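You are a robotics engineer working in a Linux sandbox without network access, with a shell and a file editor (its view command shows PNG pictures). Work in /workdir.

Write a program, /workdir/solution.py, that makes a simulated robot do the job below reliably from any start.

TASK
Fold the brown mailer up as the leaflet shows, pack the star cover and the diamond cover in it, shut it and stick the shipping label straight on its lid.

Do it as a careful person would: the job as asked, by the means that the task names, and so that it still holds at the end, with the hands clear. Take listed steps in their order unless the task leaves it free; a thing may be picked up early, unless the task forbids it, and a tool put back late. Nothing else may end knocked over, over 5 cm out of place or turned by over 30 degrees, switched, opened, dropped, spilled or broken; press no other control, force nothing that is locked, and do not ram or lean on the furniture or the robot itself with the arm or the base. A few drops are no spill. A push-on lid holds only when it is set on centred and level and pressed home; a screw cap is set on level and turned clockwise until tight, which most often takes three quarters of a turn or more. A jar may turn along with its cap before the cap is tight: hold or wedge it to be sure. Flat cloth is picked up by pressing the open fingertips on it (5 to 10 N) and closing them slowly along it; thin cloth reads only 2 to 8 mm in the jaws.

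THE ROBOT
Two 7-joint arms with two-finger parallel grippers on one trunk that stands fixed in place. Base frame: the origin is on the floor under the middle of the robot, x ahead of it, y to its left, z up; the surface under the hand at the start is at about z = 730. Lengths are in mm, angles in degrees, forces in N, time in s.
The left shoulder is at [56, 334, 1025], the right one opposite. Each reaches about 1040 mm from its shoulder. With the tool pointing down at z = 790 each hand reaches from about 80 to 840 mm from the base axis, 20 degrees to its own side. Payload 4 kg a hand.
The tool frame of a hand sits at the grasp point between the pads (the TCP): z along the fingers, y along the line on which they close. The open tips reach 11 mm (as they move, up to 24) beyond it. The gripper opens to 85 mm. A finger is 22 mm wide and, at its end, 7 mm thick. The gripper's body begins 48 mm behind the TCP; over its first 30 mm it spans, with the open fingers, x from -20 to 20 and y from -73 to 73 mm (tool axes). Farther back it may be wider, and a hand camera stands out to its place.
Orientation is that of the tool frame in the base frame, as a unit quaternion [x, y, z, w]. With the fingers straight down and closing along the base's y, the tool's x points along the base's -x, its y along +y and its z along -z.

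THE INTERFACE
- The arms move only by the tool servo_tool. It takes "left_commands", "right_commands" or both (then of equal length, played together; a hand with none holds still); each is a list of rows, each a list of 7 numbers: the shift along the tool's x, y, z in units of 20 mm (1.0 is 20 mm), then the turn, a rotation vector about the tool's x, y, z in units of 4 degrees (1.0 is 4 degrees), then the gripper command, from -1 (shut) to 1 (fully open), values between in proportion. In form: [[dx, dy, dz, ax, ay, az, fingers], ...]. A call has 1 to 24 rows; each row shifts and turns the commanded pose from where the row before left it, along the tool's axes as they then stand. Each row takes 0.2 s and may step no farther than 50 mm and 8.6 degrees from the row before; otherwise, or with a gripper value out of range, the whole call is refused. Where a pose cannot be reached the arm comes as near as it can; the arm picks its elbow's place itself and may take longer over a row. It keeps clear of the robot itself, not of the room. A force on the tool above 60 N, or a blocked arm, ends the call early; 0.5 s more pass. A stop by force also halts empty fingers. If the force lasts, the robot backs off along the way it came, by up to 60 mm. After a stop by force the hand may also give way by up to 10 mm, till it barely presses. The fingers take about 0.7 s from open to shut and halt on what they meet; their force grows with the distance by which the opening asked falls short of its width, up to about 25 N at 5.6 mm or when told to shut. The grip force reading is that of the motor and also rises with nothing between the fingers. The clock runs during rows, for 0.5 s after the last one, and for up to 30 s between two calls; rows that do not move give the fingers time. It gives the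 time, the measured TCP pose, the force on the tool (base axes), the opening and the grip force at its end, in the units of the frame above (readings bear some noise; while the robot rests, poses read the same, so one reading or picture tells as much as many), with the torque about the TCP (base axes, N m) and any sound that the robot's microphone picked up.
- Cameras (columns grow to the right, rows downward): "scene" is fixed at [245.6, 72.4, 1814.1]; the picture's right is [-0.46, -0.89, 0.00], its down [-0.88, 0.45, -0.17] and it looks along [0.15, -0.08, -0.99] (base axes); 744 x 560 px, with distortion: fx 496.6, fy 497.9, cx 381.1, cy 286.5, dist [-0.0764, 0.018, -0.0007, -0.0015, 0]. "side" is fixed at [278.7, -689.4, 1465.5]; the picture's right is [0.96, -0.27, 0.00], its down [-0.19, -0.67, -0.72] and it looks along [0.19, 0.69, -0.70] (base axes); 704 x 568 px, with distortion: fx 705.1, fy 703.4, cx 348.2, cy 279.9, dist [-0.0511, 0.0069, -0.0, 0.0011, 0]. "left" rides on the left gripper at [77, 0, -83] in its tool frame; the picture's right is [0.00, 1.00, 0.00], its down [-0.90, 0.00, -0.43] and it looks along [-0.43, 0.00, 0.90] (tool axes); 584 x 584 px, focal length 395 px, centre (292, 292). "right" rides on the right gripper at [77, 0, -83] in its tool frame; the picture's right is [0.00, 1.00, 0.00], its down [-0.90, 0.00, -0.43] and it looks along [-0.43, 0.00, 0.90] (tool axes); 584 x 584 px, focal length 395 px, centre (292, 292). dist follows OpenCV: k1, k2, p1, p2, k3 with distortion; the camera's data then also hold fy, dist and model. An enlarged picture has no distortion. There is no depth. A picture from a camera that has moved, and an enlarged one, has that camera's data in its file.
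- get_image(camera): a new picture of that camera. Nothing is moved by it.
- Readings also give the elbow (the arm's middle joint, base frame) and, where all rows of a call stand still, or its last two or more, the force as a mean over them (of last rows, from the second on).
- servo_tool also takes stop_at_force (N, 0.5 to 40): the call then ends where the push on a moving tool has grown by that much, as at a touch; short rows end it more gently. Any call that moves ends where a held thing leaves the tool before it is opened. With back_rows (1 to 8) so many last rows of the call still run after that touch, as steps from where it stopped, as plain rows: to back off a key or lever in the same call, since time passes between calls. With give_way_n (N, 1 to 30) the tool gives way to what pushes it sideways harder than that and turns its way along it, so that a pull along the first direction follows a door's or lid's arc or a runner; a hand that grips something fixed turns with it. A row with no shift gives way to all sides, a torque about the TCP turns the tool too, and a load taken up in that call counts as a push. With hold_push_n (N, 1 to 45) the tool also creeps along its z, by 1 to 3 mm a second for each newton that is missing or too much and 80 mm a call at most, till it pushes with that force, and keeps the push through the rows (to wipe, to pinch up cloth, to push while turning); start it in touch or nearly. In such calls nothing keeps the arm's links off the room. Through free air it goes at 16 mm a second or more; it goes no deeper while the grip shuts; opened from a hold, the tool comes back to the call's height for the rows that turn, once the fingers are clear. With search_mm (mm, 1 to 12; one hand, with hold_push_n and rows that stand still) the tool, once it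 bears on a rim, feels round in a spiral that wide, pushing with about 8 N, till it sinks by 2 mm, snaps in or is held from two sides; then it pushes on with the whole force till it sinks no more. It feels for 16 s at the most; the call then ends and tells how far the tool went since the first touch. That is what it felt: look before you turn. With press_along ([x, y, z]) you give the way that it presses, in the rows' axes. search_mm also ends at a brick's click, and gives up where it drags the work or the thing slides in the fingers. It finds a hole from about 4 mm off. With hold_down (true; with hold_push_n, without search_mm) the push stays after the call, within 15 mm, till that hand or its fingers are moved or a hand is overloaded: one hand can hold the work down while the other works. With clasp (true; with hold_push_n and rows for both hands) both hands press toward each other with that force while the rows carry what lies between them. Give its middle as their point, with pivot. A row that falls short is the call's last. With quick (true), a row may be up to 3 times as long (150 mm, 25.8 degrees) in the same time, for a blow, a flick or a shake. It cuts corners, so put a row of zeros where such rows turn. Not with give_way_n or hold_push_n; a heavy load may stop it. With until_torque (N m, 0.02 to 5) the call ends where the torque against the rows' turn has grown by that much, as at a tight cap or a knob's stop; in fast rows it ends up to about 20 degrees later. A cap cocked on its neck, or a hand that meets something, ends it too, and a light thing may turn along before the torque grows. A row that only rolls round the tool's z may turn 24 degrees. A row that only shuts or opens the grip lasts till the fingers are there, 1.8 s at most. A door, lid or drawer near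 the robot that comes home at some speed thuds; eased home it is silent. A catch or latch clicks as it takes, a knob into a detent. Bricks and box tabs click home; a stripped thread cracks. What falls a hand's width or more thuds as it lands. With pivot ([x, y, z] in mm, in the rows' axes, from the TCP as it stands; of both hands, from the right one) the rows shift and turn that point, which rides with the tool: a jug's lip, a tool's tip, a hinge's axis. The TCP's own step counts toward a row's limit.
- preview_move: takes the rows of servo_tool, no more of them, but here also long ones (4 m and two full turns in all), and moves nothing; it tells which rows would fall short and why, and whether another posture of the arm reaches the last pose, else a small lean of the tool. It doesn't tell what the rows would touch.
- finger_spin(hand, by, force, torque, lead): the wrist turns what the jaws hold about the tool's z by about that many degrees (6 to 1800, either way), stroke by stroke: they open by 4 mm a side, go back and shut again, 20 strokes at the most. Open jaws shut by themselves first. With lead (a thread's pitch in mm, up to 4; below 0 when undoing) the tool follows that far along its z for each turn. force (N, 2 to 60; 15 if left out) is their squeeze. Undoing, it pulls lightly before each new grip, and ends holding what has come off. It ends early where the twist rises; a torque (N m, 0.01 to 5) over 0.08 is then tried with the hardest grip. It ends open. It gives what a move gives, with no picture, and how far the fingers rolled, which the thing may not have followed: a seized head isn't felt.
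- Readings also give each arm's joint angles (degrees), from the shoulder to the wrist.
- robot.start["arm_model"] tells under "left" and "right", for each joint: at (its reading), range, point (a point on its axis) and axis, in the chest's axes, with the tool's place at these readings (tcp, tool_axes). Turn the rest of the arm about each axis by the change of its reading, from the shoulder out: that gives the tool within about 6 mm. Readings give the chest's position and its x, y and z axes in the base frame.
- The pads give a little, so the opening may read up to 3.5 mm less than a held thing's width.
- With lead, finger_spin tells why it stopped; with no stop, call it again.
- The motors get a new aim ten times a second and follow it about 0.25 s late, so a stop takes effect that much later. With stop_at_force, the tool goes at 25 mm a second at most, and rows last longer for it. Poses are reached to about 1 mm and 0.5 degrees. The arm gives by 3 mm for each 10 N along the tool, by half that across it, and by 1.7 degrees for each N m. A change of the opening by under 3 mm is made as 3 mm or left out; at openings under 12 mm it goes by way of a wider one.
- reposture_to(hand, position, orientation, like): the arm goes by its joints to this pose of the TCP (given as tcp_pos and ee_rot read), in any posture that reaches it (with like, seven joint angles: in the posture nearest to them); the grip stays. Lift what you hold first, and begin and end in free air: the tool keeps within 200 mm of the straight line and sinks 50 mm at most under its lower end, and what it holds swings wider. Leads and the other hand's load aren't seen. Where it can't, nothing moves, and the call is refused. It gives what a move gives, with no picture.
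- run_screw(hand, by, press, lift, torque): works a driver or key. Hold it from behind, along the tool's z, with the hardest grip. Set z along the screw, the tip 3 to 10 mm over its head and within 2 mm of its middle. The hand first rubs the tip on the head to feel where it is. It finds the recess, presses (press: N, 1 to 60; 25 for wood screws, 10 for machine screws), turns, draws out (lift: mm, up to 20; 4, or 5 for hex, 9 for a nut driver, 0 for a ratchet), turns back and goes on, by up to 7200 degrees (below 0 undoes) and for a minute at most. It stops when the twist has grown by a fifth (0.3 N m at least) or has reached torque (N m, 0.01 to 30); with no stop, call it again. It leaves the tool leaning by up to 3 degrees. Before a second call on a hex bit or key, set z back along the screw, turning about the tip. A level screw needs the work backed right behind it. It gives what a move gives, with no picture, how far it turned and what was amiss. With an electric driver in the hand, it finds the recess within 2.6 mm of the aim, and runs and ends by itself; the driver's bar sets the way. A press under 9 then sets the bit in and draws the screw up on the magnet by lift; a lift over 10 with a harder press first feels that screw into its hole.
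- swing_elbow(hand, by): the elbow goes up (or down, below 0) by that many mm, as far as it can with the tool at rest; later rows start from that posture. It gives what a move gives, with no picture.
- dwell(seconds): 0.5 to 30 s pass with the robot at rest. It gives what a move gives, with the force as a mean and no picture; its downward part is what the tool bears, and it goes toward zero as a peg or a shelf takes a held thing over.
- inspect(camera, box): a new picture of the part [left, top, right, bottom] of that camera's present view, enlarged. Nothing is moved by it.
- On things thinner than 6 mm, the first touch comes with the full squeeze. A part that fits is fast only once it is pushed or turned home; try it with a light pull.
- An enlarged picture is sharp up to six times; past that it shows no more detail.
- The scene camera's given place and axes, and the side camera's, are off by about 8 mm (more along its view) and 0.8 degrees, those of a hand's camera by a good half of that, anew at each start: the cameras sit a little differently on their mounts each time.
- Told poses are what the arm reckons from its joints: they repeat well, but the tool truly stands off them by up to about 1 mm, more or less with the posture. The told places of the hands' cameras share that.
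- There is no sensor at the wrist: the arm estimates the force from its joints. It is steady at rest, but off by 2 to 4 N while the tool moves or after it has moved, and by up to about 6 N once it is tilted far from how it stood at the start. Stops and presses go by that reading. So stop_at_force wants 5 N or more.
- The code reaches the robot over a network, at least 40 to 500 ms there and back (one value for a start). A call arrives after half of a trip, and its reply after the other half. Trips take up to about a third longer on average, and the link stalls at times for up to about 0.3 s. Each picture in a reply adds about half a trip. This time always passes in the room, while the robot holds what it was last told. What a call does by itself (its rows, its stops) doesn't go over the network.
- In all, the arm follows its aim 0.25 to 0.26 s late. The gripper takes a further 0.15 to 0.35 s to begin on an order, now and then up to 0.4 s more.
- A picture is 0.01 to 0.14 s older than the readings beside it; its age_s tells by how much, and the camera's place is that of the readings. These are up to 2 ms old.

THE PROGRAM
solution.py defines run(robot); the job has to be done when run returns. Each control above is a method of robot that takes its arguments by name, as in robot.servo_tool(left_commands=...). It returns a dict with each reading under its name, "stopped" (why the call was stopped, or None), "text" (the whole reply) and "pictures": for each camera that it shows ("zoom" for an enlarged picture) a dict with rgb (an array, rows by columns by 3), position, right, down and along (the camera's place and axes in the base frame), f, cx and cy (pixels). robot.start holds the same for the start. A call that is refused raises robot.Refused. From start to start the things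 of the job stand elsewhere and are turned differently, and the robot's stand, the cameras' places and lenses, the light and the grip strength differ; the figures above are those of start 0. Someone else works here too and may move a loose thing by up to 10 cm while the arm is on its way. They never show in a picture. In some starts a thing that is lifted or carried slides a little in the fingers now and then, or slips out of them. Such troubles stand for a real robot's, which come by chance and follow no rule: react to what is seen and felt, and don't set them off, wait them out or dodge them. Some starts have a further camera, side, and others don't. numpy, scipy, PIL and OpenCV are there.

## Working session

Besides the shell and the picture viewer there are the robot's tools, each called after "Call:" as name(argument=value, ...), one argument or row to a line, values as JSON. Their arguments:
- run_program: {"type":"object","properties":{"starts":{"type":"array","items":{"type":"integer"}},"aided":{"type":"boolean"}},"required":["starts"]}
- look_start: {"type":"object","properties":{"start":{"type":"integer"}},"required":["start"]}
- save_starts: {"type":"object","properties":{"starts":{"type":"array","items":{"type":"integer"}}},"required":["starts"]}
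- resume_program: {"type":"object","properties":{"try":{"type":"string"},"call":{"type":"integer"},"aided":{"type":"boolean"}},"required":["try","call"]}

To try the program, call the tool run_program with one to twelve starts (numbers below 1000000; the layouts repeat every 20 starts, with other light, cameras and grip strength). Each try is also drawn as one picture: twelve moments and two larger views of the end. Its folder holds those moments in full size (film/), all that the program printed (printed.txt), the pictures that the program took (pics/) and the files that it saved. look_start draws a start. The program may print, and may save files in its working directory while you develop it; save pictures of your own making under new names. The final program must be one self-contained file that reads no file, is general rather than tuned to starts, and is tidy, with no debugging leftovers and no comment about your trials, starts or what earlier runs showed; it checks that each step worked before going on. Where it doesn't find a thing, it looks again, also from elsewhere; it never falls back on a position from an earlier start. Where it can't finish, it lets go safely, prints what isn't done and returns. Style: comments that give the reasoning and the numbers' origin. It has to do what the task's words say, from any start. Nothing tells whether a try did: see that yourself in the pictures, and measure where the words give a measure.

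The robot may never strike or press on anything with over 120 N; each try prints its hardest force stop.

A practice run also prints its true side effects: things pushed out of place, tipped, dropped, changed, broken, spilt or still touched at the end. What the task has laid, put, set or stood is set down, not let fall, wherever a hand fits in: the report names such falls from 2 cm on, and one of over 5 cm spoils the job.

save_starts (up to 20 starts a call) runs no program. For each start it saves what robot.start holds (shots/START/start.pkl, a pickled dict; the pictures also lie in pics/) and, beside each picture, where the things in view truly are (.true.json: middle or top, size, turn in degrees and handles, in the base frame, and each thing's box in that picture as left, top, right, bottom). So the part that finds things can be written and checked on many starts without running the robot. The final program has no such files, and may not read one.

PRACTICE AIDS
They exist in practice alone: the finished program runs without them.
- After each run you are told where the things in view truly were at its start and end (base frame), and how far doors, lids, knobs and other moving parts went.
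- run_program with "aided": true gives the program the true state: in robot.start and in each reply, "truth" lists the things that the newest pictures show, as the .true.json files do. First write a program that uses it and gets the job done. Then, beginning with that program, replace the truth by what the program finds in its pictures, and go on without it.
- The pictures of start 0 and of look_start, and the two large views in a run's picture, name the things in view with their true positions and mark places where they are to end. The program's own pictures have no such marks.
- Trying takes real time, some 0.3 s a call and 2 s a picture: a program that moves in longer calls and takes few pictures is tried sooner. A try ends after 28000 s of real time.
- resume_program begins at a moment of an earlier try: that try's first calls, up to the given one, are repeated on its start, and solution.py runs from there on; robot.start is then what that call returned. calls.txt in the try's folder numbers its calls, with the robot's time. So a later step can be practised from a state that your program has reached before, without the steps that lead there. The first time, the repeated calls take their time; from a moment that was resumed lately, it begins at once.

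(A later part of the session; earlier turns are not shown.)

```bash
cd /workdir/dev && cat a_base.py b_model.py
```

```text
import re
from collections import namedtuple
from contextlib import contextmanager, suppress
from functools import partial

import cv2
import numpy as np
from scipy.spatial.transform import Rotation

HANDS = ("left", "right")
SIDE = {"left": -1, "right": 1}          # sign of u on each hand's own side
OTHER = {"left": "right", "right": "left"}
UP = np.array([0.0, 0.0, 1.0])


class Trouble(Exception):
    """A step did not work; the message says what was seen or felt."""


# ---------------------------------------------------------------- geometry

def sin(degrees):
    return np.sin(np.radians(degrees))


def cos(degrees):
    return np.cos(np.radians(degrees))


def wrap(degrees):
    return (degrees + 180.0) % 360.0 - 180.0


def unit(vector):
    vector = np.asarray(vector, float)
    return vector / np.linalg.norm(vector)


def turn(axis, degrees):
    return Rotation.from_rotvec(unit(axis) * np.radians(degrees)).as_matrix()


def turn_vector(matrix):
    return np.degrees(Rotation.from_matrix(matrix).as_rotvec())


def from_turn_vector(vector):
    return Rotation.from_rotvec(np.radians(vector)).as_matrix()


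class Place:
    """A thing's own axes: u to the right, v away from the robot, w up. A pitch raises its v end."""

    def __init__(self, origin, yaw, pitch=0.0):
        self.origin = np.array(origin, float)
        self.yaw, self.pitch = wrap(yaw), pitch
        self.axes = turn(UP, yaw) @ turn((1, 0, 0), pitch)

    def point(self, u, v, w):
        return self.origin + self.axes @ [u, v, w]

    def way(self, u, v, w):
        return self.axes @ unit([u, v, w])

    def put(self, solid):
        return self.origin + solid @ self.axes.T

    def local(self, point):
        return (np.asarray(point) - self.origin) @ self.axes

    def shifted(self, u, v, w=0.0):
        return Place(self.point(u, v, w), self.yaw, self.pitch)

    def gap(self, other):
        """How far apart two places put a point 100 mm from their middle, at most."""
        return np.linalg.norm(self.origin - other.origin) + 100 * abs(np.radians(wrap(self.yaw - other.yaw)))

    def tool(self, fingers, camera):
        """Tool axes with the fingers along one direction, the camera toward another."""
        z = self.way(*fingers)
        y = unit(np.cross(z, self.way(*camera)))
        return np.column_stack([np.cross(y, z), y, z])


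# ---------------------------------------------------------------- the hands

FAST, SLOW, CREEP = 40.0, 12.0, 4.0      # mm a row: free air, near things, in touch
OPEN, SHUT = 85.0, 0.0
FINGER_HALF_WIDTH, FINGER_THICKNESS = 11.0, 7.0
DOWN = np.diag([-1.0, 1.0, -1.0])        # fingers down, camera toward the robot

SHOULDER = {hand: np.array([56.0, -side * 334.0, 1025.0]) for hand, side in SIDE.items()}
WRIST = 309.0                            # behind the TCP, by the arm model

Pose = namedtuple("Pose", "tcp axes grip step")


def tip_reach(grip):
    """How far the tips stand beyond the TCP: they swing on 57.5 mm links,
    from 11 mm when open to 24 mm when shut."""
    return np.sqrt(57.5 ** 2 - (grip / 2 - 5.5) ** 2) - 33.0


def tips_at(point, axes, grip, step=FAST, across=(0.0, 0.0)):
    """The pose that puts the spot `across` (tool x, y) of the tips' plane on a point."""
    return Pose(point - axes @ [*across, tip_reach(grip)], axes, grip, step)


def moved(pose, shift, step=None, grip=None):
    return Pose(pose.tcp + shift, pose.axes, pose.grip if grip is None else grip,
                step or pose.step)


def turned(pose, pivot, axis, degrees):
    matrix = turn(axis, degrees)
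    return pose._replace(tcp=pivot + matrix @ (pose.tcp - pivot), axes=matrix @ pose.axes)


def round_shoulder(hand, pose):
    """Fully bent, the elbow leaves the wrist 245 mm from the shoulder; paths have to go round that."""
    arm = pose.tcp - WRIST * pose.axes[:, 2] - SHOULDER[hand]
    return moved(pose, unit(arm) * max(0.0, 252.0 - np.linalg.norm(arm)))


def lean_and_roll(hand, axes):
    """Split tool axes into a lean from the vertical and a roll.

    The wrist's stop lies where the camera points about 37 degrees outward of
    the robot, so the roll is counted from there and no path turns through it.
    """
    normal = np.cross(-UP, axes[:, 2])
    angle = np.degrees(np.arctan2(np.linalg.norm(normal), -axes[2, 2]))
    lean = normal * angle / max(np.linalg.norm(normal), 1e-9)
    level = from_turn_vector(lean).T @ axes @ DOWN
    inward = -SIDE[hand] * np.degrees(np.arctan2(level[1, 0], level[0, 0]))
    return np.array([lean[0], lean[1], (inward + 37.0) % 360.0 - 37.0])


def tool_axes(hand, angles):
    return from_turn_vector([*angles[:2], 0.0]) @ turn(UP, -SIDE[hand] * angles[2]) @ DOWN


def on_the_way(hand, begin, end, part):
    """The pose at that part of the way from one pose to another."""
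    angles = (1 - part) * lean_and_roll(hand, begin.axes) + part * lean_and_roll(hand, end.axes)
    return round_shoulder(hand, end._replace(tcp=(1 - part) * begin.tcp + part * end.tcp,
                                             axes=tool_axes(hand, angles)))


def rows_needed(hand, begin, end):
    """Enough rows that none is longer than the goal's step or turns by more than 7 degrees."""
    track = [on_the_way(hand, begin, end, part).tcp for part in np.linspace(0, 1, 11)]
    length = 10 * np.linalg.norm(np.diff(track, axis=0), axis=1).max()
    swing = np.linalg.norm(lean_and_roll(hand, end.axes) - lean_and_roll(hand, begin.axes))
    return int(np.ceil(max(length / end.step, swing / 7.0, 1.0) - 1e-6))


def tool_pose(reading, hand):
    return (np.array(reading[hand + "_tcp_pos"], float),
            Rotation.from_quat(reading[hand + "_ee_rot"]).as_matrix())


class Hands:
    """Plays paths of poses on both arms and keeps track of what they were told."""

    def __init__(self, robot):
        self.robot = robot
        self.reading = robot.start
        self.heard = ""
        self.told = {}
        for hand in HANDS:
            width = self.width(hand)
            self.told[hand] = Pose(*self.measured(hand), min(width, OPEN) * (width > 12), FAST)

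    def call(self, control, **arguments):
        reply = getattr(self.robot, control)(**arguments)
        if "left_tcp_pos" in reply:
            self.reading = reply
        self.heard += reply["text"]
        return reply

    def measured(self, hand):
        return tool_pose(self.reading, hand)

    def width(self, hand):
        return self.reading[hand + "_gripper_width"]

    def force(self, hand):
        return np.array(self.reading[hand + "_contact_force"], float)

    def restart(self, hand, grip=None):
        """Count further rows from the measured pose."""
        told = self.told[hand]
        self.told[hand] = Pose(*self.measured(hand), told.grip if grip is None else grip, told.step)

    def _divide(self, paths):
        """Cut the paths into (legs done, row); both hands reach their n-th poses together."""
        rows, last = [], self.told
        for leg in range(max(map(len, paths.values()))):
            goal = {hand: path[min(leg, len(path) - 1)] for hand, path in paths.items()}
            count = max(rows_needed(hand, last[hand], goal[hand]) for hand in paths)
            rows += [(leg + part, {hand: on_the_way(hand, last[hand], goal[hand], part) for hand in paths})
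                     for part in np.arange(1, count + 1) / count]
            last = goal
        return rows

    def _play(self, rows):
        """Send up to 24 rows; gives the robot's words if it stopped or fell short."""
        commands = {}
        for hand in rows[0]:
            poses = [self.told[hand]] + [row[hand] for row in rows]
            commands[hand + "_commands"] = [
                [*map(float, (new.tcp - old.tcp) @ old.axes / 20.0),
                 *map(float, turn_vector(old.axes.T @ new.axes) / 4.0),
                 float(2.0 * new.grip / OPEN - 1.0)] for old, new in zip(poses, poses[1:])]
        reply = self.call("servo_tool", **commands)
        self.told.update(rows[-1])
        return reply["stopped"] or "".join(re.findall(r".*out of reach.*", reply["text"]))

    def move(self, **paths):
        """Play a list of poses for one hand or both."""
        rows, hitches = self._divide(paths), 0
        while rows:
            batch, rows = rows[:24], rows[24:]
            hitch = self._play([row for _, row in batch])
            if not hitch:
                continue
            number = re.search(r"row (\d+)", hitch)
            done, row = batch[min(int(number[1]), len(batch)) - 1 if number else -1]
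            short = "out of reach" in hitch
            if not short:
                # A stop relaxes both arms, so a hand that was pressing has to be sent to its pose again.
                paths = {hand: paths.get(hand, [self.told[hand]]) for hand in HANDS}
            for hand in paths:
                self.restart(hand, row.get(hand, self.told[hand]).grip)
            hitches += 1
            # Card that springs off a finger reads like a lost load; any other stop is real.
            if hitches > 10 or not (short or "left the tool" in hitch):
                raise Trouble(hitch)
            paths = {hand: path[min(int(np.ceil(done - 1)), len(path) - 1):] for hand, path in paths.items()}
            if short:
                if any(np.linalg.norm(row[hand].tcp - self.told[hand].tcp) > 20 for hand in row):
                    raise Trouble(hitch)
                # An arm that came within 20 mm of a pose out of its reach goes on to the next.
                if all(np.linalg.norm(path[0].tcp - self.told[hand].tcp) < 20 for hand, path in paths.items()):
                    if max(map(len, paths.values())) == 1:
                        return
                    paths = {hand: path[1:] or path for hand, path in paths.items()}
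            rows = self._divide(paths)

    def grip(self, hand, opening):
        """Open or shut the fingers where they are and give the width that they reach."""
        self.move(**{hand: [self.told[hand]._replace(grip=opening)] * 2})
        return self.width(hand)

    def reposture(self, hand, pose, like):
        """Go to a pose by the joints, in the posture nearest to the angles `like`."""
        self.call("reposture_to", hand=hand, position=pose.tcp.tolist(), like=list(like),
                  orientation=Rotation.from_matrix(pose.axes).as_quat().tolist())
        self.restart(hand)

    def wait(self, seconds):
        self.call("dwell", seconds=seconds)


# ---------------------------------------------------------------- the things
# Sizes are in mm and were measured in enlarged pictures. A "solid" is a convex
# body, given by its corners.

BOARD_TOP = 738.7                        # the table at about 730, and the 9 mm work board
BOARD_U, BOARD_V = 450.0, 225.0          # half sizes, as for all that follows
COVER_U, COVER_V, COVER_HEIGHT = 27.0, 80.0, 19.0
LABEL_U, LABEL_V = 50.0, 46.0
FEEDER_HEIGHT = 75.0

CARD = 3.0                               # thickness of the mailer's corrugated card
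HALF_U, HALF_V = 103.3, 57.4             # its floor, crease to crease; v points to the lid
WALL, LID = 63.0, 111.5
FRONT, BACK = -1, 1
END_NAME = {FRONT: "front", BACK: "back"}

Panel = namedtuple("Panel", "parent hinge axis solid")


def slab(outline, low, high):
    return np.array([(u, v, w) for w in (low, high) for u, v in outline], float)


def symmetric(half):
    return half + [(-u, v) for u, v in half]


def cuboid(half_u, half_v, low, high):
    return slab(symmetric([(half_u, -half_v), (half_u, half_v)]), low, high)


def cut_panels():
    """The flat blank. Each panel folds up about its hinge and comes after its parent."""
    panels = {}

    def add(name, parent, hinge, axis, outline):
        panels[name] = Panel(parent, np.array([*hinge, CARD / 2]), (*axis, 0), slab(outline, 0, CARD))

    add("floor", None, (0, 0), (1, 0), symmetric([(HALF_U, -HALF_V), (HALF_U, HALF_V)]))
    for end, name in END_NAME.items():
        add(name + " wall", "floor", (0, end * HALF_V), (end, 0),
            symmetric([(100, end * HALF_V), (100, end * (HALF_V + WALL))]))
    add("lid", "back wall", (0, 120.4), (1, 0), symmetric([(92, 120.4), (92, 231.9)]))
    add("flap", "lid", (0, 231.9), (1, 0),
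        symmetric([(87.5, 231.9), (87.5, 267.6), (86, 274.5), (81.6, 281.2), (73.4, 286.4), (66.5, 287.8)]))
    ear = [(100, 60.4), (148, 60.4), (152.3, 64.8), (152.3, 102.2), (128, 116.1), (100, 117.9)]
    wing = [(92, 122.4), (101, 123.6), (109, 127.3), (119.5, 134.8), (132.3, 149.1),
            (145.8, 169.6), (145.8, 205.4), (92, 225.3)]
    for hand, side in SIDE.items():
        for end, name in END_NAME.items():
            add(f"{hand} {name} ear", name + " wall", (side * 100, 0), (0, -side),
                [(side * u, end * v) for u, v in ear])
        add(hand + " wing", "lid", (side * 92, 0), (0, -side), [(side * u, v) for u, v in wing])
        parent = "floor"
        for name, near, far in (("outer wall", (HALF_U, 58.5), (166.3, 58.5)),
                                ("wall top", (166.3, 54.5), (173.1, 54.3)),
                                ("inner wall", (173.1, 54.3), (233.3, 51.5))):
            add(f"{hand} {name}", parent, (side * near[0], 0), (0, -side),
                [(side * u, end * v) for u, v in (near, far) for end in END_NAME])
            parent = f"{hand} {name}"
    return panels


PANELS = cut_panels()
BOARD = cuboid(BOARD_U, BOARD_V, -9, 0)
LABEL = cuboid(LABEL_U, LABEL_V, -0.3, 0)


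def mailer_solids(place, folds):
    """All panels in the base frame; `folds` gives each crease's angle, 0 being flat."""
    frames, solids = {None: (place.axes, place.origin)}, []
    for name, panel in PANELS.items():
        axes, origin = frames[panel.parent]
        if folds[name]:
            fold = turn(panel.axis, folds[name])
            axes, origin = axes @ fold, origin + axes @ (panel.hinge - fold @ panel.hinge)
        frames[name] = axes, origin
        solids.append(origin + panel.solid @ axes.T)
    return solids
```

```bash
cd /workdir/dev && cat b_vision.py b_bench.py
```

```text
# ---------------------------------------------------------------- seeing
# Things are told apart by log colour ratios, taken against the white board,
# which shade and colour cast leave alone. In redness, log(R/G), the card has
# +0.16, the table and sunlit board up to +0.05 and the covers' blue under -0.2.
# In yellowness, log(G/B), the table has +0.2. A "field" is a picture that is
# positive on a thing, negative beside it and NaN where that cannot be told.

CARD_REDNESS, BLUE_REDNESS, TABLE_YELLOWNESS = 0.09, -0.08, 0.11
DARK = np.log(0.5)                       # grippers and feeder, against the board's brightness
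CELL = 4.0                               # mm a cell in the plan views that are searched

# How far the cameras' given places (mm) and axes (degrees) may be off.
MOUNT_SPREAD = {"scene": [8, 8, 12, 0.8, 0.8, 0.8], "left": [4, 4, 6, 0.5, 0.5, 0.5],
                "right": [4, 4, 6, 0.5, 0.5, 0.5]}

# Tolerances (mm) of a fit's rounds, for a first guess that is good to about 15 or 30 mm.
NEAR_FIT = (12, 9, 6, 4, 3, 2, 1.5, 1.5)
WIDE_FIT = (20, 16, *NEAR_FIT)

Fit = namedtuple("Fit", "values doubt agreement")
Sighting = namedtuple("Sighting", "place folds agreement")


def sample(image, pixels):
    """Values of a picture at an (n, m, 2) array of pixels, NaN outside it."""
    return cv2.remap(image, pixels.astype(np.float32), None, cv2.INTER_LINEAR,
                     borderMode=cv2.BORDER_CONSTANT, borderValue=(np.nan,) * 4)


def robot_balls(reading):
    """Balls (centre, radius) that enclose both arms and their fingers."""
    for hand in HANDS:
        tcp, axes = tool_pose(reading, hand)
        grip = min(reading[hand + "_gripper_width"], OPEN)
        elbow, wrist = reading[hand + "_elbow"], tcp - WRIST * axes[:, 2]
        limbs = [(SHOULDER[hand], elbow, 65), (elbow, wrist, 60), (wrist, tcp - 160 * axes[:, 2], 55)]
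        limbs += [(tcp + axes @ [0, side * (grip / 2 + 5), tip_reach(grip) - 6],
                   tcp + axes @ [0, side * (grip / 2 + 14), -25], 16) for side in (-1, 1)]
        for begin, end, radius in limbs:
            for centre in np.linspace(begin, end, 10):
                yield centre, radius


class View:
    """One picture with its camera. `mount` is the shared correction of that camera's pose."""

    def __init__(self, camera, reply, reading, mount):
        picture = reply["pictures"].get("zoom") or reply["pictures"][camera]
        self.camera, self.mount = camera, mount
        self.carrier = tool_pose(reading, camera)[1] if camera in HANDS else np.eye(3)
        self.position = np.array(picture["position"], float)
        self.axes = np.column_stack([picture[name] for name in ("right", "down", "along")])
        self.focal = np.array([picture["f"], picture.get("fy", picture["f"])])
        self.centre = np.array([picture["cx"], picture["cy"]]) - 0.5
        rgb = np.ascontiguousarray(picture["rgb"])
        if picture.get("dist") is not None:
            matrix = np.column_stack([np.diag([*self.focal, 0])[:, :2], [*self.centre, 1]])
            rgb = cv2.undistort(rgb, matrix, np.array(picture["dist"], float))
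        # The offset of 8 keeps the grain in dark parts from looking like colour.
        red, green, blue = np.log(cv2.GaussianBlur(rgb.astype(np.float32), (0, 0), 1.0) + 8).transpose(2, 0, 1)
        self.colours = np.dstack([red - green, green - blue, green])
        self.ignored = np.zeros(red.shape, np.uint8)
        for centre, radius in robot_balls(reading):
            pixel, depth = self.project(centre)
            if depth > 1.5 * radius:
                cv2.circle(self.ignored, tuple(map(int, pixel)), int(self.focal[0] * radius / depth), 1, -1)

    def project(self, points, nudge=0.0):
        """Pixels and depths of points in the base frame."""
        shift, swing = (self.mount + nudge).reshape(2, 3) @ self.carrier.T
        seen = (points - self.position - shift) @ (from_turn_vector(swing) @ self.axes)
        return self.centre + self.focal * seen[..., :2] / np.maximum(seen[..., 2:], 10.0), seen[..., 2]

    def plan(self, image, grid):
        """The picture as seen from above, on a grid of points."""
        pixels, depth = self.project(grid)
        return sample(image, np.where(depth[..., None] > 10, pixels, -9))

    def ignore_before(self, left, right):
        """Leave out what is seen on the robot's side of a line."""
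        rows, columns = np.indices(self.ignored.shape) - self.centre[::-1, None, None]
        normal = np.cross(right - self.position, left - self.position) @ self.axes
        self.ignored |= columns * normal[0] + rows * normal[1] + self.focal[0] * normal[2] < 0

    def _field(self, values, unknown):
        unknown = cv2.dilate(self.ignored | unknown, np.ones((5, 5), np.uint8))
        return np.where(unknown > 0, np.nan, values).astype(np.float32)

    def card(self):
        redness, _, brightness = self.colours.transpose(2, 0, 1)
        return self._field(redness - CARD_REDNESS,
                           (redness < BLUE_REDNESS) | (brightness < DARK) & (redness < CARD_REDNESS / 2))

    def board(self):
        redness, yellowness, brightness = self.colours.transpose(2, 0, 1)
        return self._field(TABLE_YELLOWNESS - yellowness, (abs(redness) > CARD_REDNESS) | (brightness < DARK))

    def blue(self):
        return self._field(BLUE_REDNESS - self.colours[..., 0], self.colours[..., 2] < 2 * DARK)

    def bright(self):
        return self._field(self.colours[..., 2] - DARK / 2, False)


def plan_grid(middle, half_x, half_y, cell=CELL):
    """Level points round a middle; rows run along y and columns along x."""
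    x, y = np.meshgrid(np.arange(-half_x, half_x + 1, cell), np.arange(-half_y, half_y + 1, cell))
    return middle + np.dstack([x, y, 0 * x])


def silhouette(view, solids):
    """The solids' mask in a view, and for each solid the corners on its outline."""
    mask, outlines = np.zeros(view.ignored.shape, np.uint8), []
    for solid in solids:
        pixels = view.project(solid)[0].astype(np.float32)
        outlines.append(cv2.convexHull(pixels, returnPoints=False)[:, 0])
        cv2.fillConvexPoly(mask, np.int32(np.round(16 * pixels[outlines[-1]])), 1, shift=4)
    return mask.astype(np.float32), outlines


def search(view, field, shape, grid, yaws, rim=0):
    """The place on a grid where a shape covers most of a field, and that share of the shape.

    `rim` cells round the shape count the other way, so that it has to end where the field does.
    """
    evidence = np.nan_to_num(np.sign(view.plan(field, grid)))
    middle = grid.mean(axis=(0, 1))
    extent = np.linalg.norm(np.vstack(shape(Place(middle, 0))) - middle, axis=1).max()
    half = int(1.3 * extent / CELL) + rim
    evidence = np.pad(evidence, half)
    patch = plan_grid(middle, half * CELL, half * CELL)
    found = []
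    for yaw in yaws:
        inside = np.nan_to_num(view.plan(silhouette(view, shape(Place(middle, yaw)))[0], patch))
        template = 2 * inside - cv2.dilate(inside, np.ones((2 * rim + 1,) * 2, np.uint8))
        _, score, _, (column, row) = cv2.minMaxLoc(cv2.matchTemplate(evidence, template, cv2.TM_CCORR))
        found.append((Place(grid[row, column], yaw), score / max(inside.sum(), 1.0)))
    return max(found, key=lambda pair: pair[1])


def outline_points(view, solids, spacing=5.0):
    """Points along the solids' common outline, as weights of the corners, with outward normals."""
    mask, outlines = silhouette(view, solids)
    corners = np.vstack(solids)
    pixels, depth = view.project(corners)
    blends, normals, first = [np.zeros((0, len(corners)))], [np.zeros((0, 2))], 0
    for solid, outline in zip(solids, outlines):
        for a, b in zip(first + outline, first + np.roll(outline, -1)):
            run = pixels[b] - pixels[a]
            count = int(np.hypot(*run) * min(depth[a], depth[b]) / view.focal[0] / spacing)
            if count > 0 and min(depth[a], depth[b]) > 25:
                blend = np.zeros((count, len(corners)))
                blend[:, b] = (np.arange(count) + 0.5) / count
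                blend[:, a] = 1 - blend[:, b]
                blends.append(blend)
                normals.append(np.tile(unit([run[1], -run[0]]), (count, 1)))
        first += len(solid)
    blend, normal = np.vstack(blends), np.vstack(normals)
    if not len(blend):
        return blend, normal
    beyond = view.project(blend @ corners)[0][:, None] + normal[:, None] * np.array([[2.0], [5.0]])
    free = (sample(mask, beyond) < 0.5).all(axis=1)
    return blend[free], normal[free]


def edge_offsets(field, pixels, normal, reach):
    """Pixels from each point along its normal to the nearest edge of a field.

    NaN means that the point is hidden, infinity that there is no edge within reach.
    """
    steps = np.arange(-reach, reach + 1.0)
    profile = sample(field, pixels[:, None] + normal[:, None] * steps[:, None])
    inner, outer = profile[:, :-1], profile[:, 1:]
    edges = np.where((inner > 0) & (outer <= 0), steps[:-1] + inner / np.maximum(inner - outer, 1e-6), np.inf)
    nearest = edges[np.arange(len(edges)), abs(edges).argmin(axis=1)]
    return np.where(np.isnan(profile[:, reach - 2:reach + 3]).any(axis=1), np.nan, nearest)


def fit_outline(shape, start, spread, fields, calibrate=False, widths=NEAR_FIT):
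    """Fit the values of shape(values) so that its outline lies on the edges of (view, field) pairs.

    Robust least squares whose tolerance narrows through `widths` (mm); `spread`
    says how far each value may be from its start. With `calibrate`, the
    cameras' mounts are fitted too. `agreement` is the share of the visible
    outline that ends within 2.5 mm of an edge.
    """
    count = len(start)
    mounts = {view.camera: view.mount for view, _ in fields if calibrate}
    column = {camera: count + 6 * index for index, camera in enumerate(mounts)}
    values = np.concatenate([start, *mounts.values()]).astype(float)
    expected = np.concatenate([start, np.zeros(6 * len(mounts))])
    firmness = np.concatenate([spread, *(MOUNT_SPREAD[camera] for camera in mounts)]) ** -2.0
    for width in widths:
        solids = shape(values[:count])
        corners = np.vstack(solids)
        nudged = [np.vstack(shape(values[:count] + 0.1 * step)) for step in np.eye(count)]
        matrix, pull, misses = np.diag(firmness), firmness * (expected - values), [[np.inf]]
        for view, field in fields:
            blend, normal = outline_points(view, solids)
            if not len(blend):
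                continue
            pixels, depth = view.project(blend @ corners)
            scale = depth / view.focal[0]
            miss = scale * edge_offsets(field, pixels, normal, int(3 * width / np.median(scale)) + 2)
            misses.append(miss[~np.isnan(miss)])
            shifted = {index: view.project(blend @ other)[0] for index, other in enumerate(nudged)}
            if calibrate:
                for index, step in enumerate(np.eye(6)):
                    shifted[column[view.camera] + index] = view.project(blend @ corners, 0.1 * step)[0]
            slopes = np.zeros((len(miss), len(values)))
            for index, other in shifted.items():
                slopes[:, index] = scale * ((other - pixels) * normal).sum(axis=1) / 0.1
            slopes, miss = slopes[np.isfinite(miss)], miss[np.isfinite(miss)]
            weighted = slopes.T / (width * (1 + (miss / width) ** 2)) ** 2
            matrix, pull = matrix + weighted @ slopes, pull + weighted @ miss
        values += np.linalg.solve(matrix, pull)
        for camera, mount in mounts.items():
            mount[:] = values[column[camera]:][:6]
    doubt = np.sqrt(np.diag(np.linalg.inv(matrix)))
    return Fit(values[:count], doubt[:count], np.mean(abs(np.concatenate(misses)) < 2.5))


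def fit_flat(solid, guess, fields, **options):
    """Fit x, y and yaw of a rigid thing; None unless its outline is clearly seen."""
    def place(values):
        return Place([*values[:2], guess.origin[2]], values[2])

    fit = fit_outline(lambda values: [place(values).put(solid)], [*guess.origin[:2], guess.yaw],
                      [20, 20, 10], fields, **options)
    return place(fit.values) if fit.agreement > 0.4 and max(fit.doubt) < 1.5 else None


def fit_mailer(place, folds, fields, **options):
    """Fit the mailer's place and its creases, except those known to be flat (0) or locked (90)."""
    loose = [name for name, angle in folds.items() if angle not in (0, 90)]

    def state(values):
        return Place([*values[:2], BOARD_TOP], values[2]), {**folds, **dict(zip(loose, values[3:]))}

    start = [*place.origin[:2], place.yaw] + [folds[name] for name in loose]
    fit = fit_outline(lambda values: mailer_solids(*state(values)), start,
                      [20, 20, 10] + [4] * len(loose), fields, **options)
    return Sighting(*state(fit.values), fit.agreement if max(fit.doubt[:3]) < 1.5 else 0.0)


def scan_crease(place, folds, name, fields):
    """The angle of one crease at which the mailer covers the card in the pictures best."""
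    evidence = [np.nan_to_num(np.sign(field)) * (view.project(place.origin)[1] / view.focal[0]) ** 2
                for view, field in fields]

    def score(angle):
        solids = mailer_solids(place, {**folds, name: angle})
        area = sum((silhouette(view, solids)[0] * signs).sum() for (view, _), signs in zip(fields, evidence))
        # A panel seen against other card adds no area; then the expected angle wins.
        return area - 6.0 * abs(angle - folds[name])

    lowest = -45 if name == "lid" else 5
    return max([folds[name], *range(lowest, 100, 10)], key=score)


def find_covers(view, grid, near_yaw):
    """The covers in a view: each is a tan paper band with a blue pattern at both ends."""
    blue = grid[view.plan(view.blue(), grid) > 0]
    count, patches = cv2.connectedComponents(np.uint8(view.plan(view.card(), grid) > 0))
    cell_area = np.sum((grid[0, 1] - grid[0, 0]) ** 2)
    for patch in range(1, count):
        band = grid[patches == patch]
        # The band is 36 by 54 mm, and more where its side shows.
        if not 1300 < len(band) * cell_area < 3500:
            continue
        places = [Place(band.mean(axis=0), yaw) for yaw in range(0, 180, 3)]
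        cloth = max((blue[(abs(place.local(blue)) < [COVER_U + 5, COVER_V + 8, 1]).all(axis=1)]
                     for place in places), key=len)
        middle, size, yaw = cv2.minAreaRect(np.float32(np.vstack([cloth, band])[:, :2]))
        if len(cloth) * cell_area > 1500 and max(size) > 2 * COVER_V - 15:
            yaw += 90 * (size[0] > size[1])
            yield Place([*middle, BOARD_TOP], near_yaw + wrap(2 * (yaw - near_yaw)) / 2)


def cover_slide(view, top):
    """How far a cover, whose top should lie at a place, has slid along its length; 0 if that is unclear."""
    grid = plan_grid(top.origin, 120, 120, cell=2)
    blue = top.local(grid[view.plan(view.blue(), grid) > 0])
    along = blue[abs(blue[:, 0]) < COVER_U, 1]
    # The pattern begins 2 mm from the end.
    slide = np.percentile(along, 0.3) + COVER_V - 2 if len(along) > 200 else 0.0
    return slide if 3 < abs(slide) < 30 else 0.0


def cover_in_space(views, middle, packed):
    """The top of a cover that lies about along the v of a place, at any height and pitch, or None.

    Only on the plane of its top does its pattern show in the same spots in
    both views. Tops up to the height `packed` are passed over near the middle.
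    """
    fields = [view.blue() for view in views]
    sheet = plan_grid([0, 80, 0], 100, 260, cell=2)
    found = [(0.08, None)]
    for pitch in range(-55, 41, 5):
        for height in range(-60, 200, 3):
            plane = Place(middle.origin, middle.yaw, pitch).shifted(0, 0, height)
            points = plane.put(sheet)
            first, second = (np.nan_to_num(np.sign(view.plan(field, points))) for view, field in zip(views, fields))
            match = cv2.blur(np.float32(first + second > 1) - (first * second < 0), (int(COVER_U), int(COVER_V)))
            across, along, up = middle.local(points).transpose(2, 0, 1)
            match[(up < 12) | (up > WALL + 30) | (np.hypot(across, along) < 70) & (up < packed)] = 0
            found.append((match.max(), Place(points.reshape(-1, 3)[match.argmax()], middle.yaw, pitch)))
    return max(found, key=lambda pair: pair[0])[1]


class Eyes:
    """Takes pictures and keeps what is known of each camera: its mount and its white."""

    def __init__(self, hands):
        self.hands = hands
        self.mounts = {camera: np.zeros(6) for camera in MOUNT_SPREAD}
        self.whites = {}
        self.overview = None
        # Until the board is found, it is taken to fill most of the hands' common reach.
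        self.ground = plan_grid([520, 0, BOARD_TOP], 220, 400)
        self.brink = None

    def _view(self, camera, reply):
        view = View(camera, reply, self.hands.reading, self.mounts[camera])
        if camera not in self.whites:
            # The board is brighter than what lies on it, and less coloured than the table.
            seen = view.plan(np.where(view.ignored[..., None] > 0, np.nan, view.colours), self.ground)
            seen = seen[~np.isnan(seen[..., 0])]
            if len(seen) < 500:
                seen = view.colours.reshape(-1, 3)
            seen = seen[np.argsort(seen[:, 2])[len(seen) // 2:]]
            self.whites[camera] = np.median(seen[seen[:, 1] <= np.median(seen[:, 1])], axis=0)
        view.colours -= self.whites[camera]
        if self.brink:
            # The floor that shows past the table's edge has the colour of card.
            view.ignore_before(*self.brink)
        return view

    def look(self, camera):
        view = self._view(camera, self.hands.call("get_image", camera=camera))
        if camera == "scene":
            self.overview = view
        return view

    def zoom(self, points, margin):
        """The scene camera's enlarged picture of some points and a margin (mm) round them."""
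        pixels, depth = self.overview.project(np.asarray(points))
        margin *= self.overview.focal[0] / depth.mean()
        size = np.array(self.overview.ignored.shape[::-1])
        low = np.clip(pixels.min(axis=0) - margin, 0, size - 40)
        high = np.clip(pixels.max(axis=0) + margin, low + 40, size)
        return self._view("scene", self.hands.call("inspect", camera="scene", box=[*map(int, low), *map(int, high)]))


# ---------------------------------------------------------------- keeping track

EASY_POSTURE = (-41, 37, -77, 83, 36, 88, 145)      # elbow up and out, the hand pointing down


def leaning(box, hand, lean, camera=(0, -1, 0)):
    """Tool axes with the wrist leaning out to the hand's own side."""
    return box.tool((-SIDE[hand] * sin(lean), 0, -cos(lean)), camera)


def rest_pose(hand):
    """High before its own shoulder, where an arm leaves the scene camera a free view."""
    return Pose(np.array([480.0, -SIDE[hand] * 320.0, 1030.0]), DOWN, OPEN, FAST)


class Bench:
    """The hands, the cameras, and what is known of the board and the mailer on it."""

    def __init__(self, robot):
        self.hands = Hands(robot)
        self.eyes = Eyes(self.hands)
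        self.board = self.box = None
        self.folds = dict.fromkeys(PANELS, 0)
        self.covers_packed = 0

    def lookout(self, hand, farther=0.0):
        """Beside the mailer and clear of it, with the hand's camera on it."""
        square = Place(self.box.origin, self.board.yaw)
        return tips_at(square.point(SIDE[hand] * (230 + farther / 4), 0, 150 + farther),
                       leaning(square, hand, 58 - farther / 5, UP), self.hands.told[hand].grip)

    def survey(self):
        """Find the board and the blank, and learn the cameras' mounts from the blank's outline."""
        for hand in HANDS:
            self.hands.reposture(hand, rest_pose(hand), EASY_POSTURE)
        scene = self.eyes.look("scene")
        self.board = search(scene, scene.board(), lambda place: [place.put(BOARD)],
                            plan_grid([540, 0, BOARD_TOP], 420, 700), range(-120, -59, 3), rim=5)[0]
        self.eyes.ground = plan_grid(self.board.origin, BOARD_V, BOARD_U)
        self.box = self._search(scene)
        square = Place(self.box.origin, self.board.yaw)
        views = [scene]
        # Three different rolls of each hand tell its camera's offset from the blank's.
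        for (u, v, w), lean, camera in (((150, -40, 170), 0, (0, -1, 0)), ((150, 60, 170), 0, (0, 1, 0)),
                                        ((170, 0, 130), 45, UP)):
            self.hands.move(**{hand: [tips_at(square.point(SIDE[hand] * u, v, w),
                                              leaning(square, hand, lean, camera), SHUT)] for hand in HANDS})
            views += [self.eyes.look(hand) for hand in HANDS]
        self.hands.move(**{hand: [self.lookout(hand)] for hand in HANDS})
        views += self._views()
        blank = fit_mailer(self.box, self.folds, [(view, view.card()) for view in views],
                           calibrate=True, widths=WIDE_FIT)
        board = fit_flat(BOARD, self.board, [(view, view.board()) for view in views])
        if blank.agreement < 0.8 or board is None:
            for mount in self.eyes.mounts.values():
                mount[:] = 0
            raise Trouble("the pictures do not agree on where the blank and the board lie")
        self.board, self.box = board, blank.place
        self.eyes.brink = [board.point(u, -BOARD_V, 0) for u in (-BOARD_U, BOARD_U)]

    def _views(self):
        outline = np.vstack(mailer_solids(self.box, self.folds))
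        return [self.eyes.zoom(outline, 50), *map(self.eyes.look, HANDS)]

    def _search(self, scene):
        # Once a wall is up, the mailer has been squared to the board and is not far from that.
        yaws = self.box.yaw + np.arange(-45, 46, 5) if any(self.folds.values()) else range(0, 360, 5)
        return search(scene, scene.card(), lambda place: mailer_solids(place, self.folds),
                      self.eyes.ground, yaws, rim=3)[0]

    def track(self, doubtful=(), widths=NEAR_FIT):
        """Look for the mailer where it should be. Creases in `doubtful` may stand at any angle."""
        fields = [(view, view.card()) for view in self._views()]
        seen = fit_mailer(self.box, self.folds, fields, widths=widths)
        if doubtful:
            for name in doubtful:
                seen.folds[name] = scan_crease(seen.place, seen.folds, name, fields)
            seen = fit_mailer(seen.place, seen.folds, fields)
        if seen.agreement > 0.55:
            self.box, self.folds = seen.place, seen.folds
        return seen.agreement > 0.55

    def stand_back(self, doubtful=(), carrying=None):
        """Take the free hands clear and find the mailer, if need be anywhere on the board."""
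        free = [hand for hand in HANDS if hand != carrying]
        for farther in (0, 0, 40, 80):
            self.hands.move(**{hand: [self.lookout(hand, farther)] for hand in free})
            for hand in free:
                self.hands.restart(hand)
                joints = self.hands.reading[hand + "_joint angles"]
                if joints[1] > 105 or joints[5] < 0:
                    # The elbow has sunk or the wrist has bent through straight: a stop would soon be met.
                    self.hands.move(**{hand: [self.lookout(hand, 140)]})
                    self.hands.reposture(hand, rest_pose(hand), EASY_POSTURE)
                    self.hands.move(**{hand: [self.lookout(hand, 140), self.lookout(hand, farther)]})
            if self.track(doubtful):
                return
            self.box = self._search(self.eyes.look("scene"))
        raise Trouble("the mailer is not to be seen")

    def approach(self, carrying=None, **hovers):
        """Take hands to hover(box) and make sure there that the mailer has not been moved meanwhile."""
        for _ in range(3):
            before = self.box
            self.hands.move(**{hand: [hover(before)] for hand, hover in hovers.items()})
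            if self.track() and self.box.gap(before) < 15:
                return self.box
            self.stand_back(carrying=carrying)
        raise Trouble("the mailer is not where it was seen")

    def on_board(self, x, u=-14.0, farthest=300.0):
        """The free place for the mailer that is nearest to a distance x from the robot.

        It lies from 90 mm to `farthest` behind the board's near edge. Sideways
        the flat blank has 14 mm of play between covers and feeder; unless told
        otherwise it goes left, which keeps the right hand off the feeder.
        """
        edge = self.board.shifted(np.clip(u, -14, 14), -BOARD_V)
        return edge.shifted(0, np.clip(x - edge.origin[0], 90, farthest))
```

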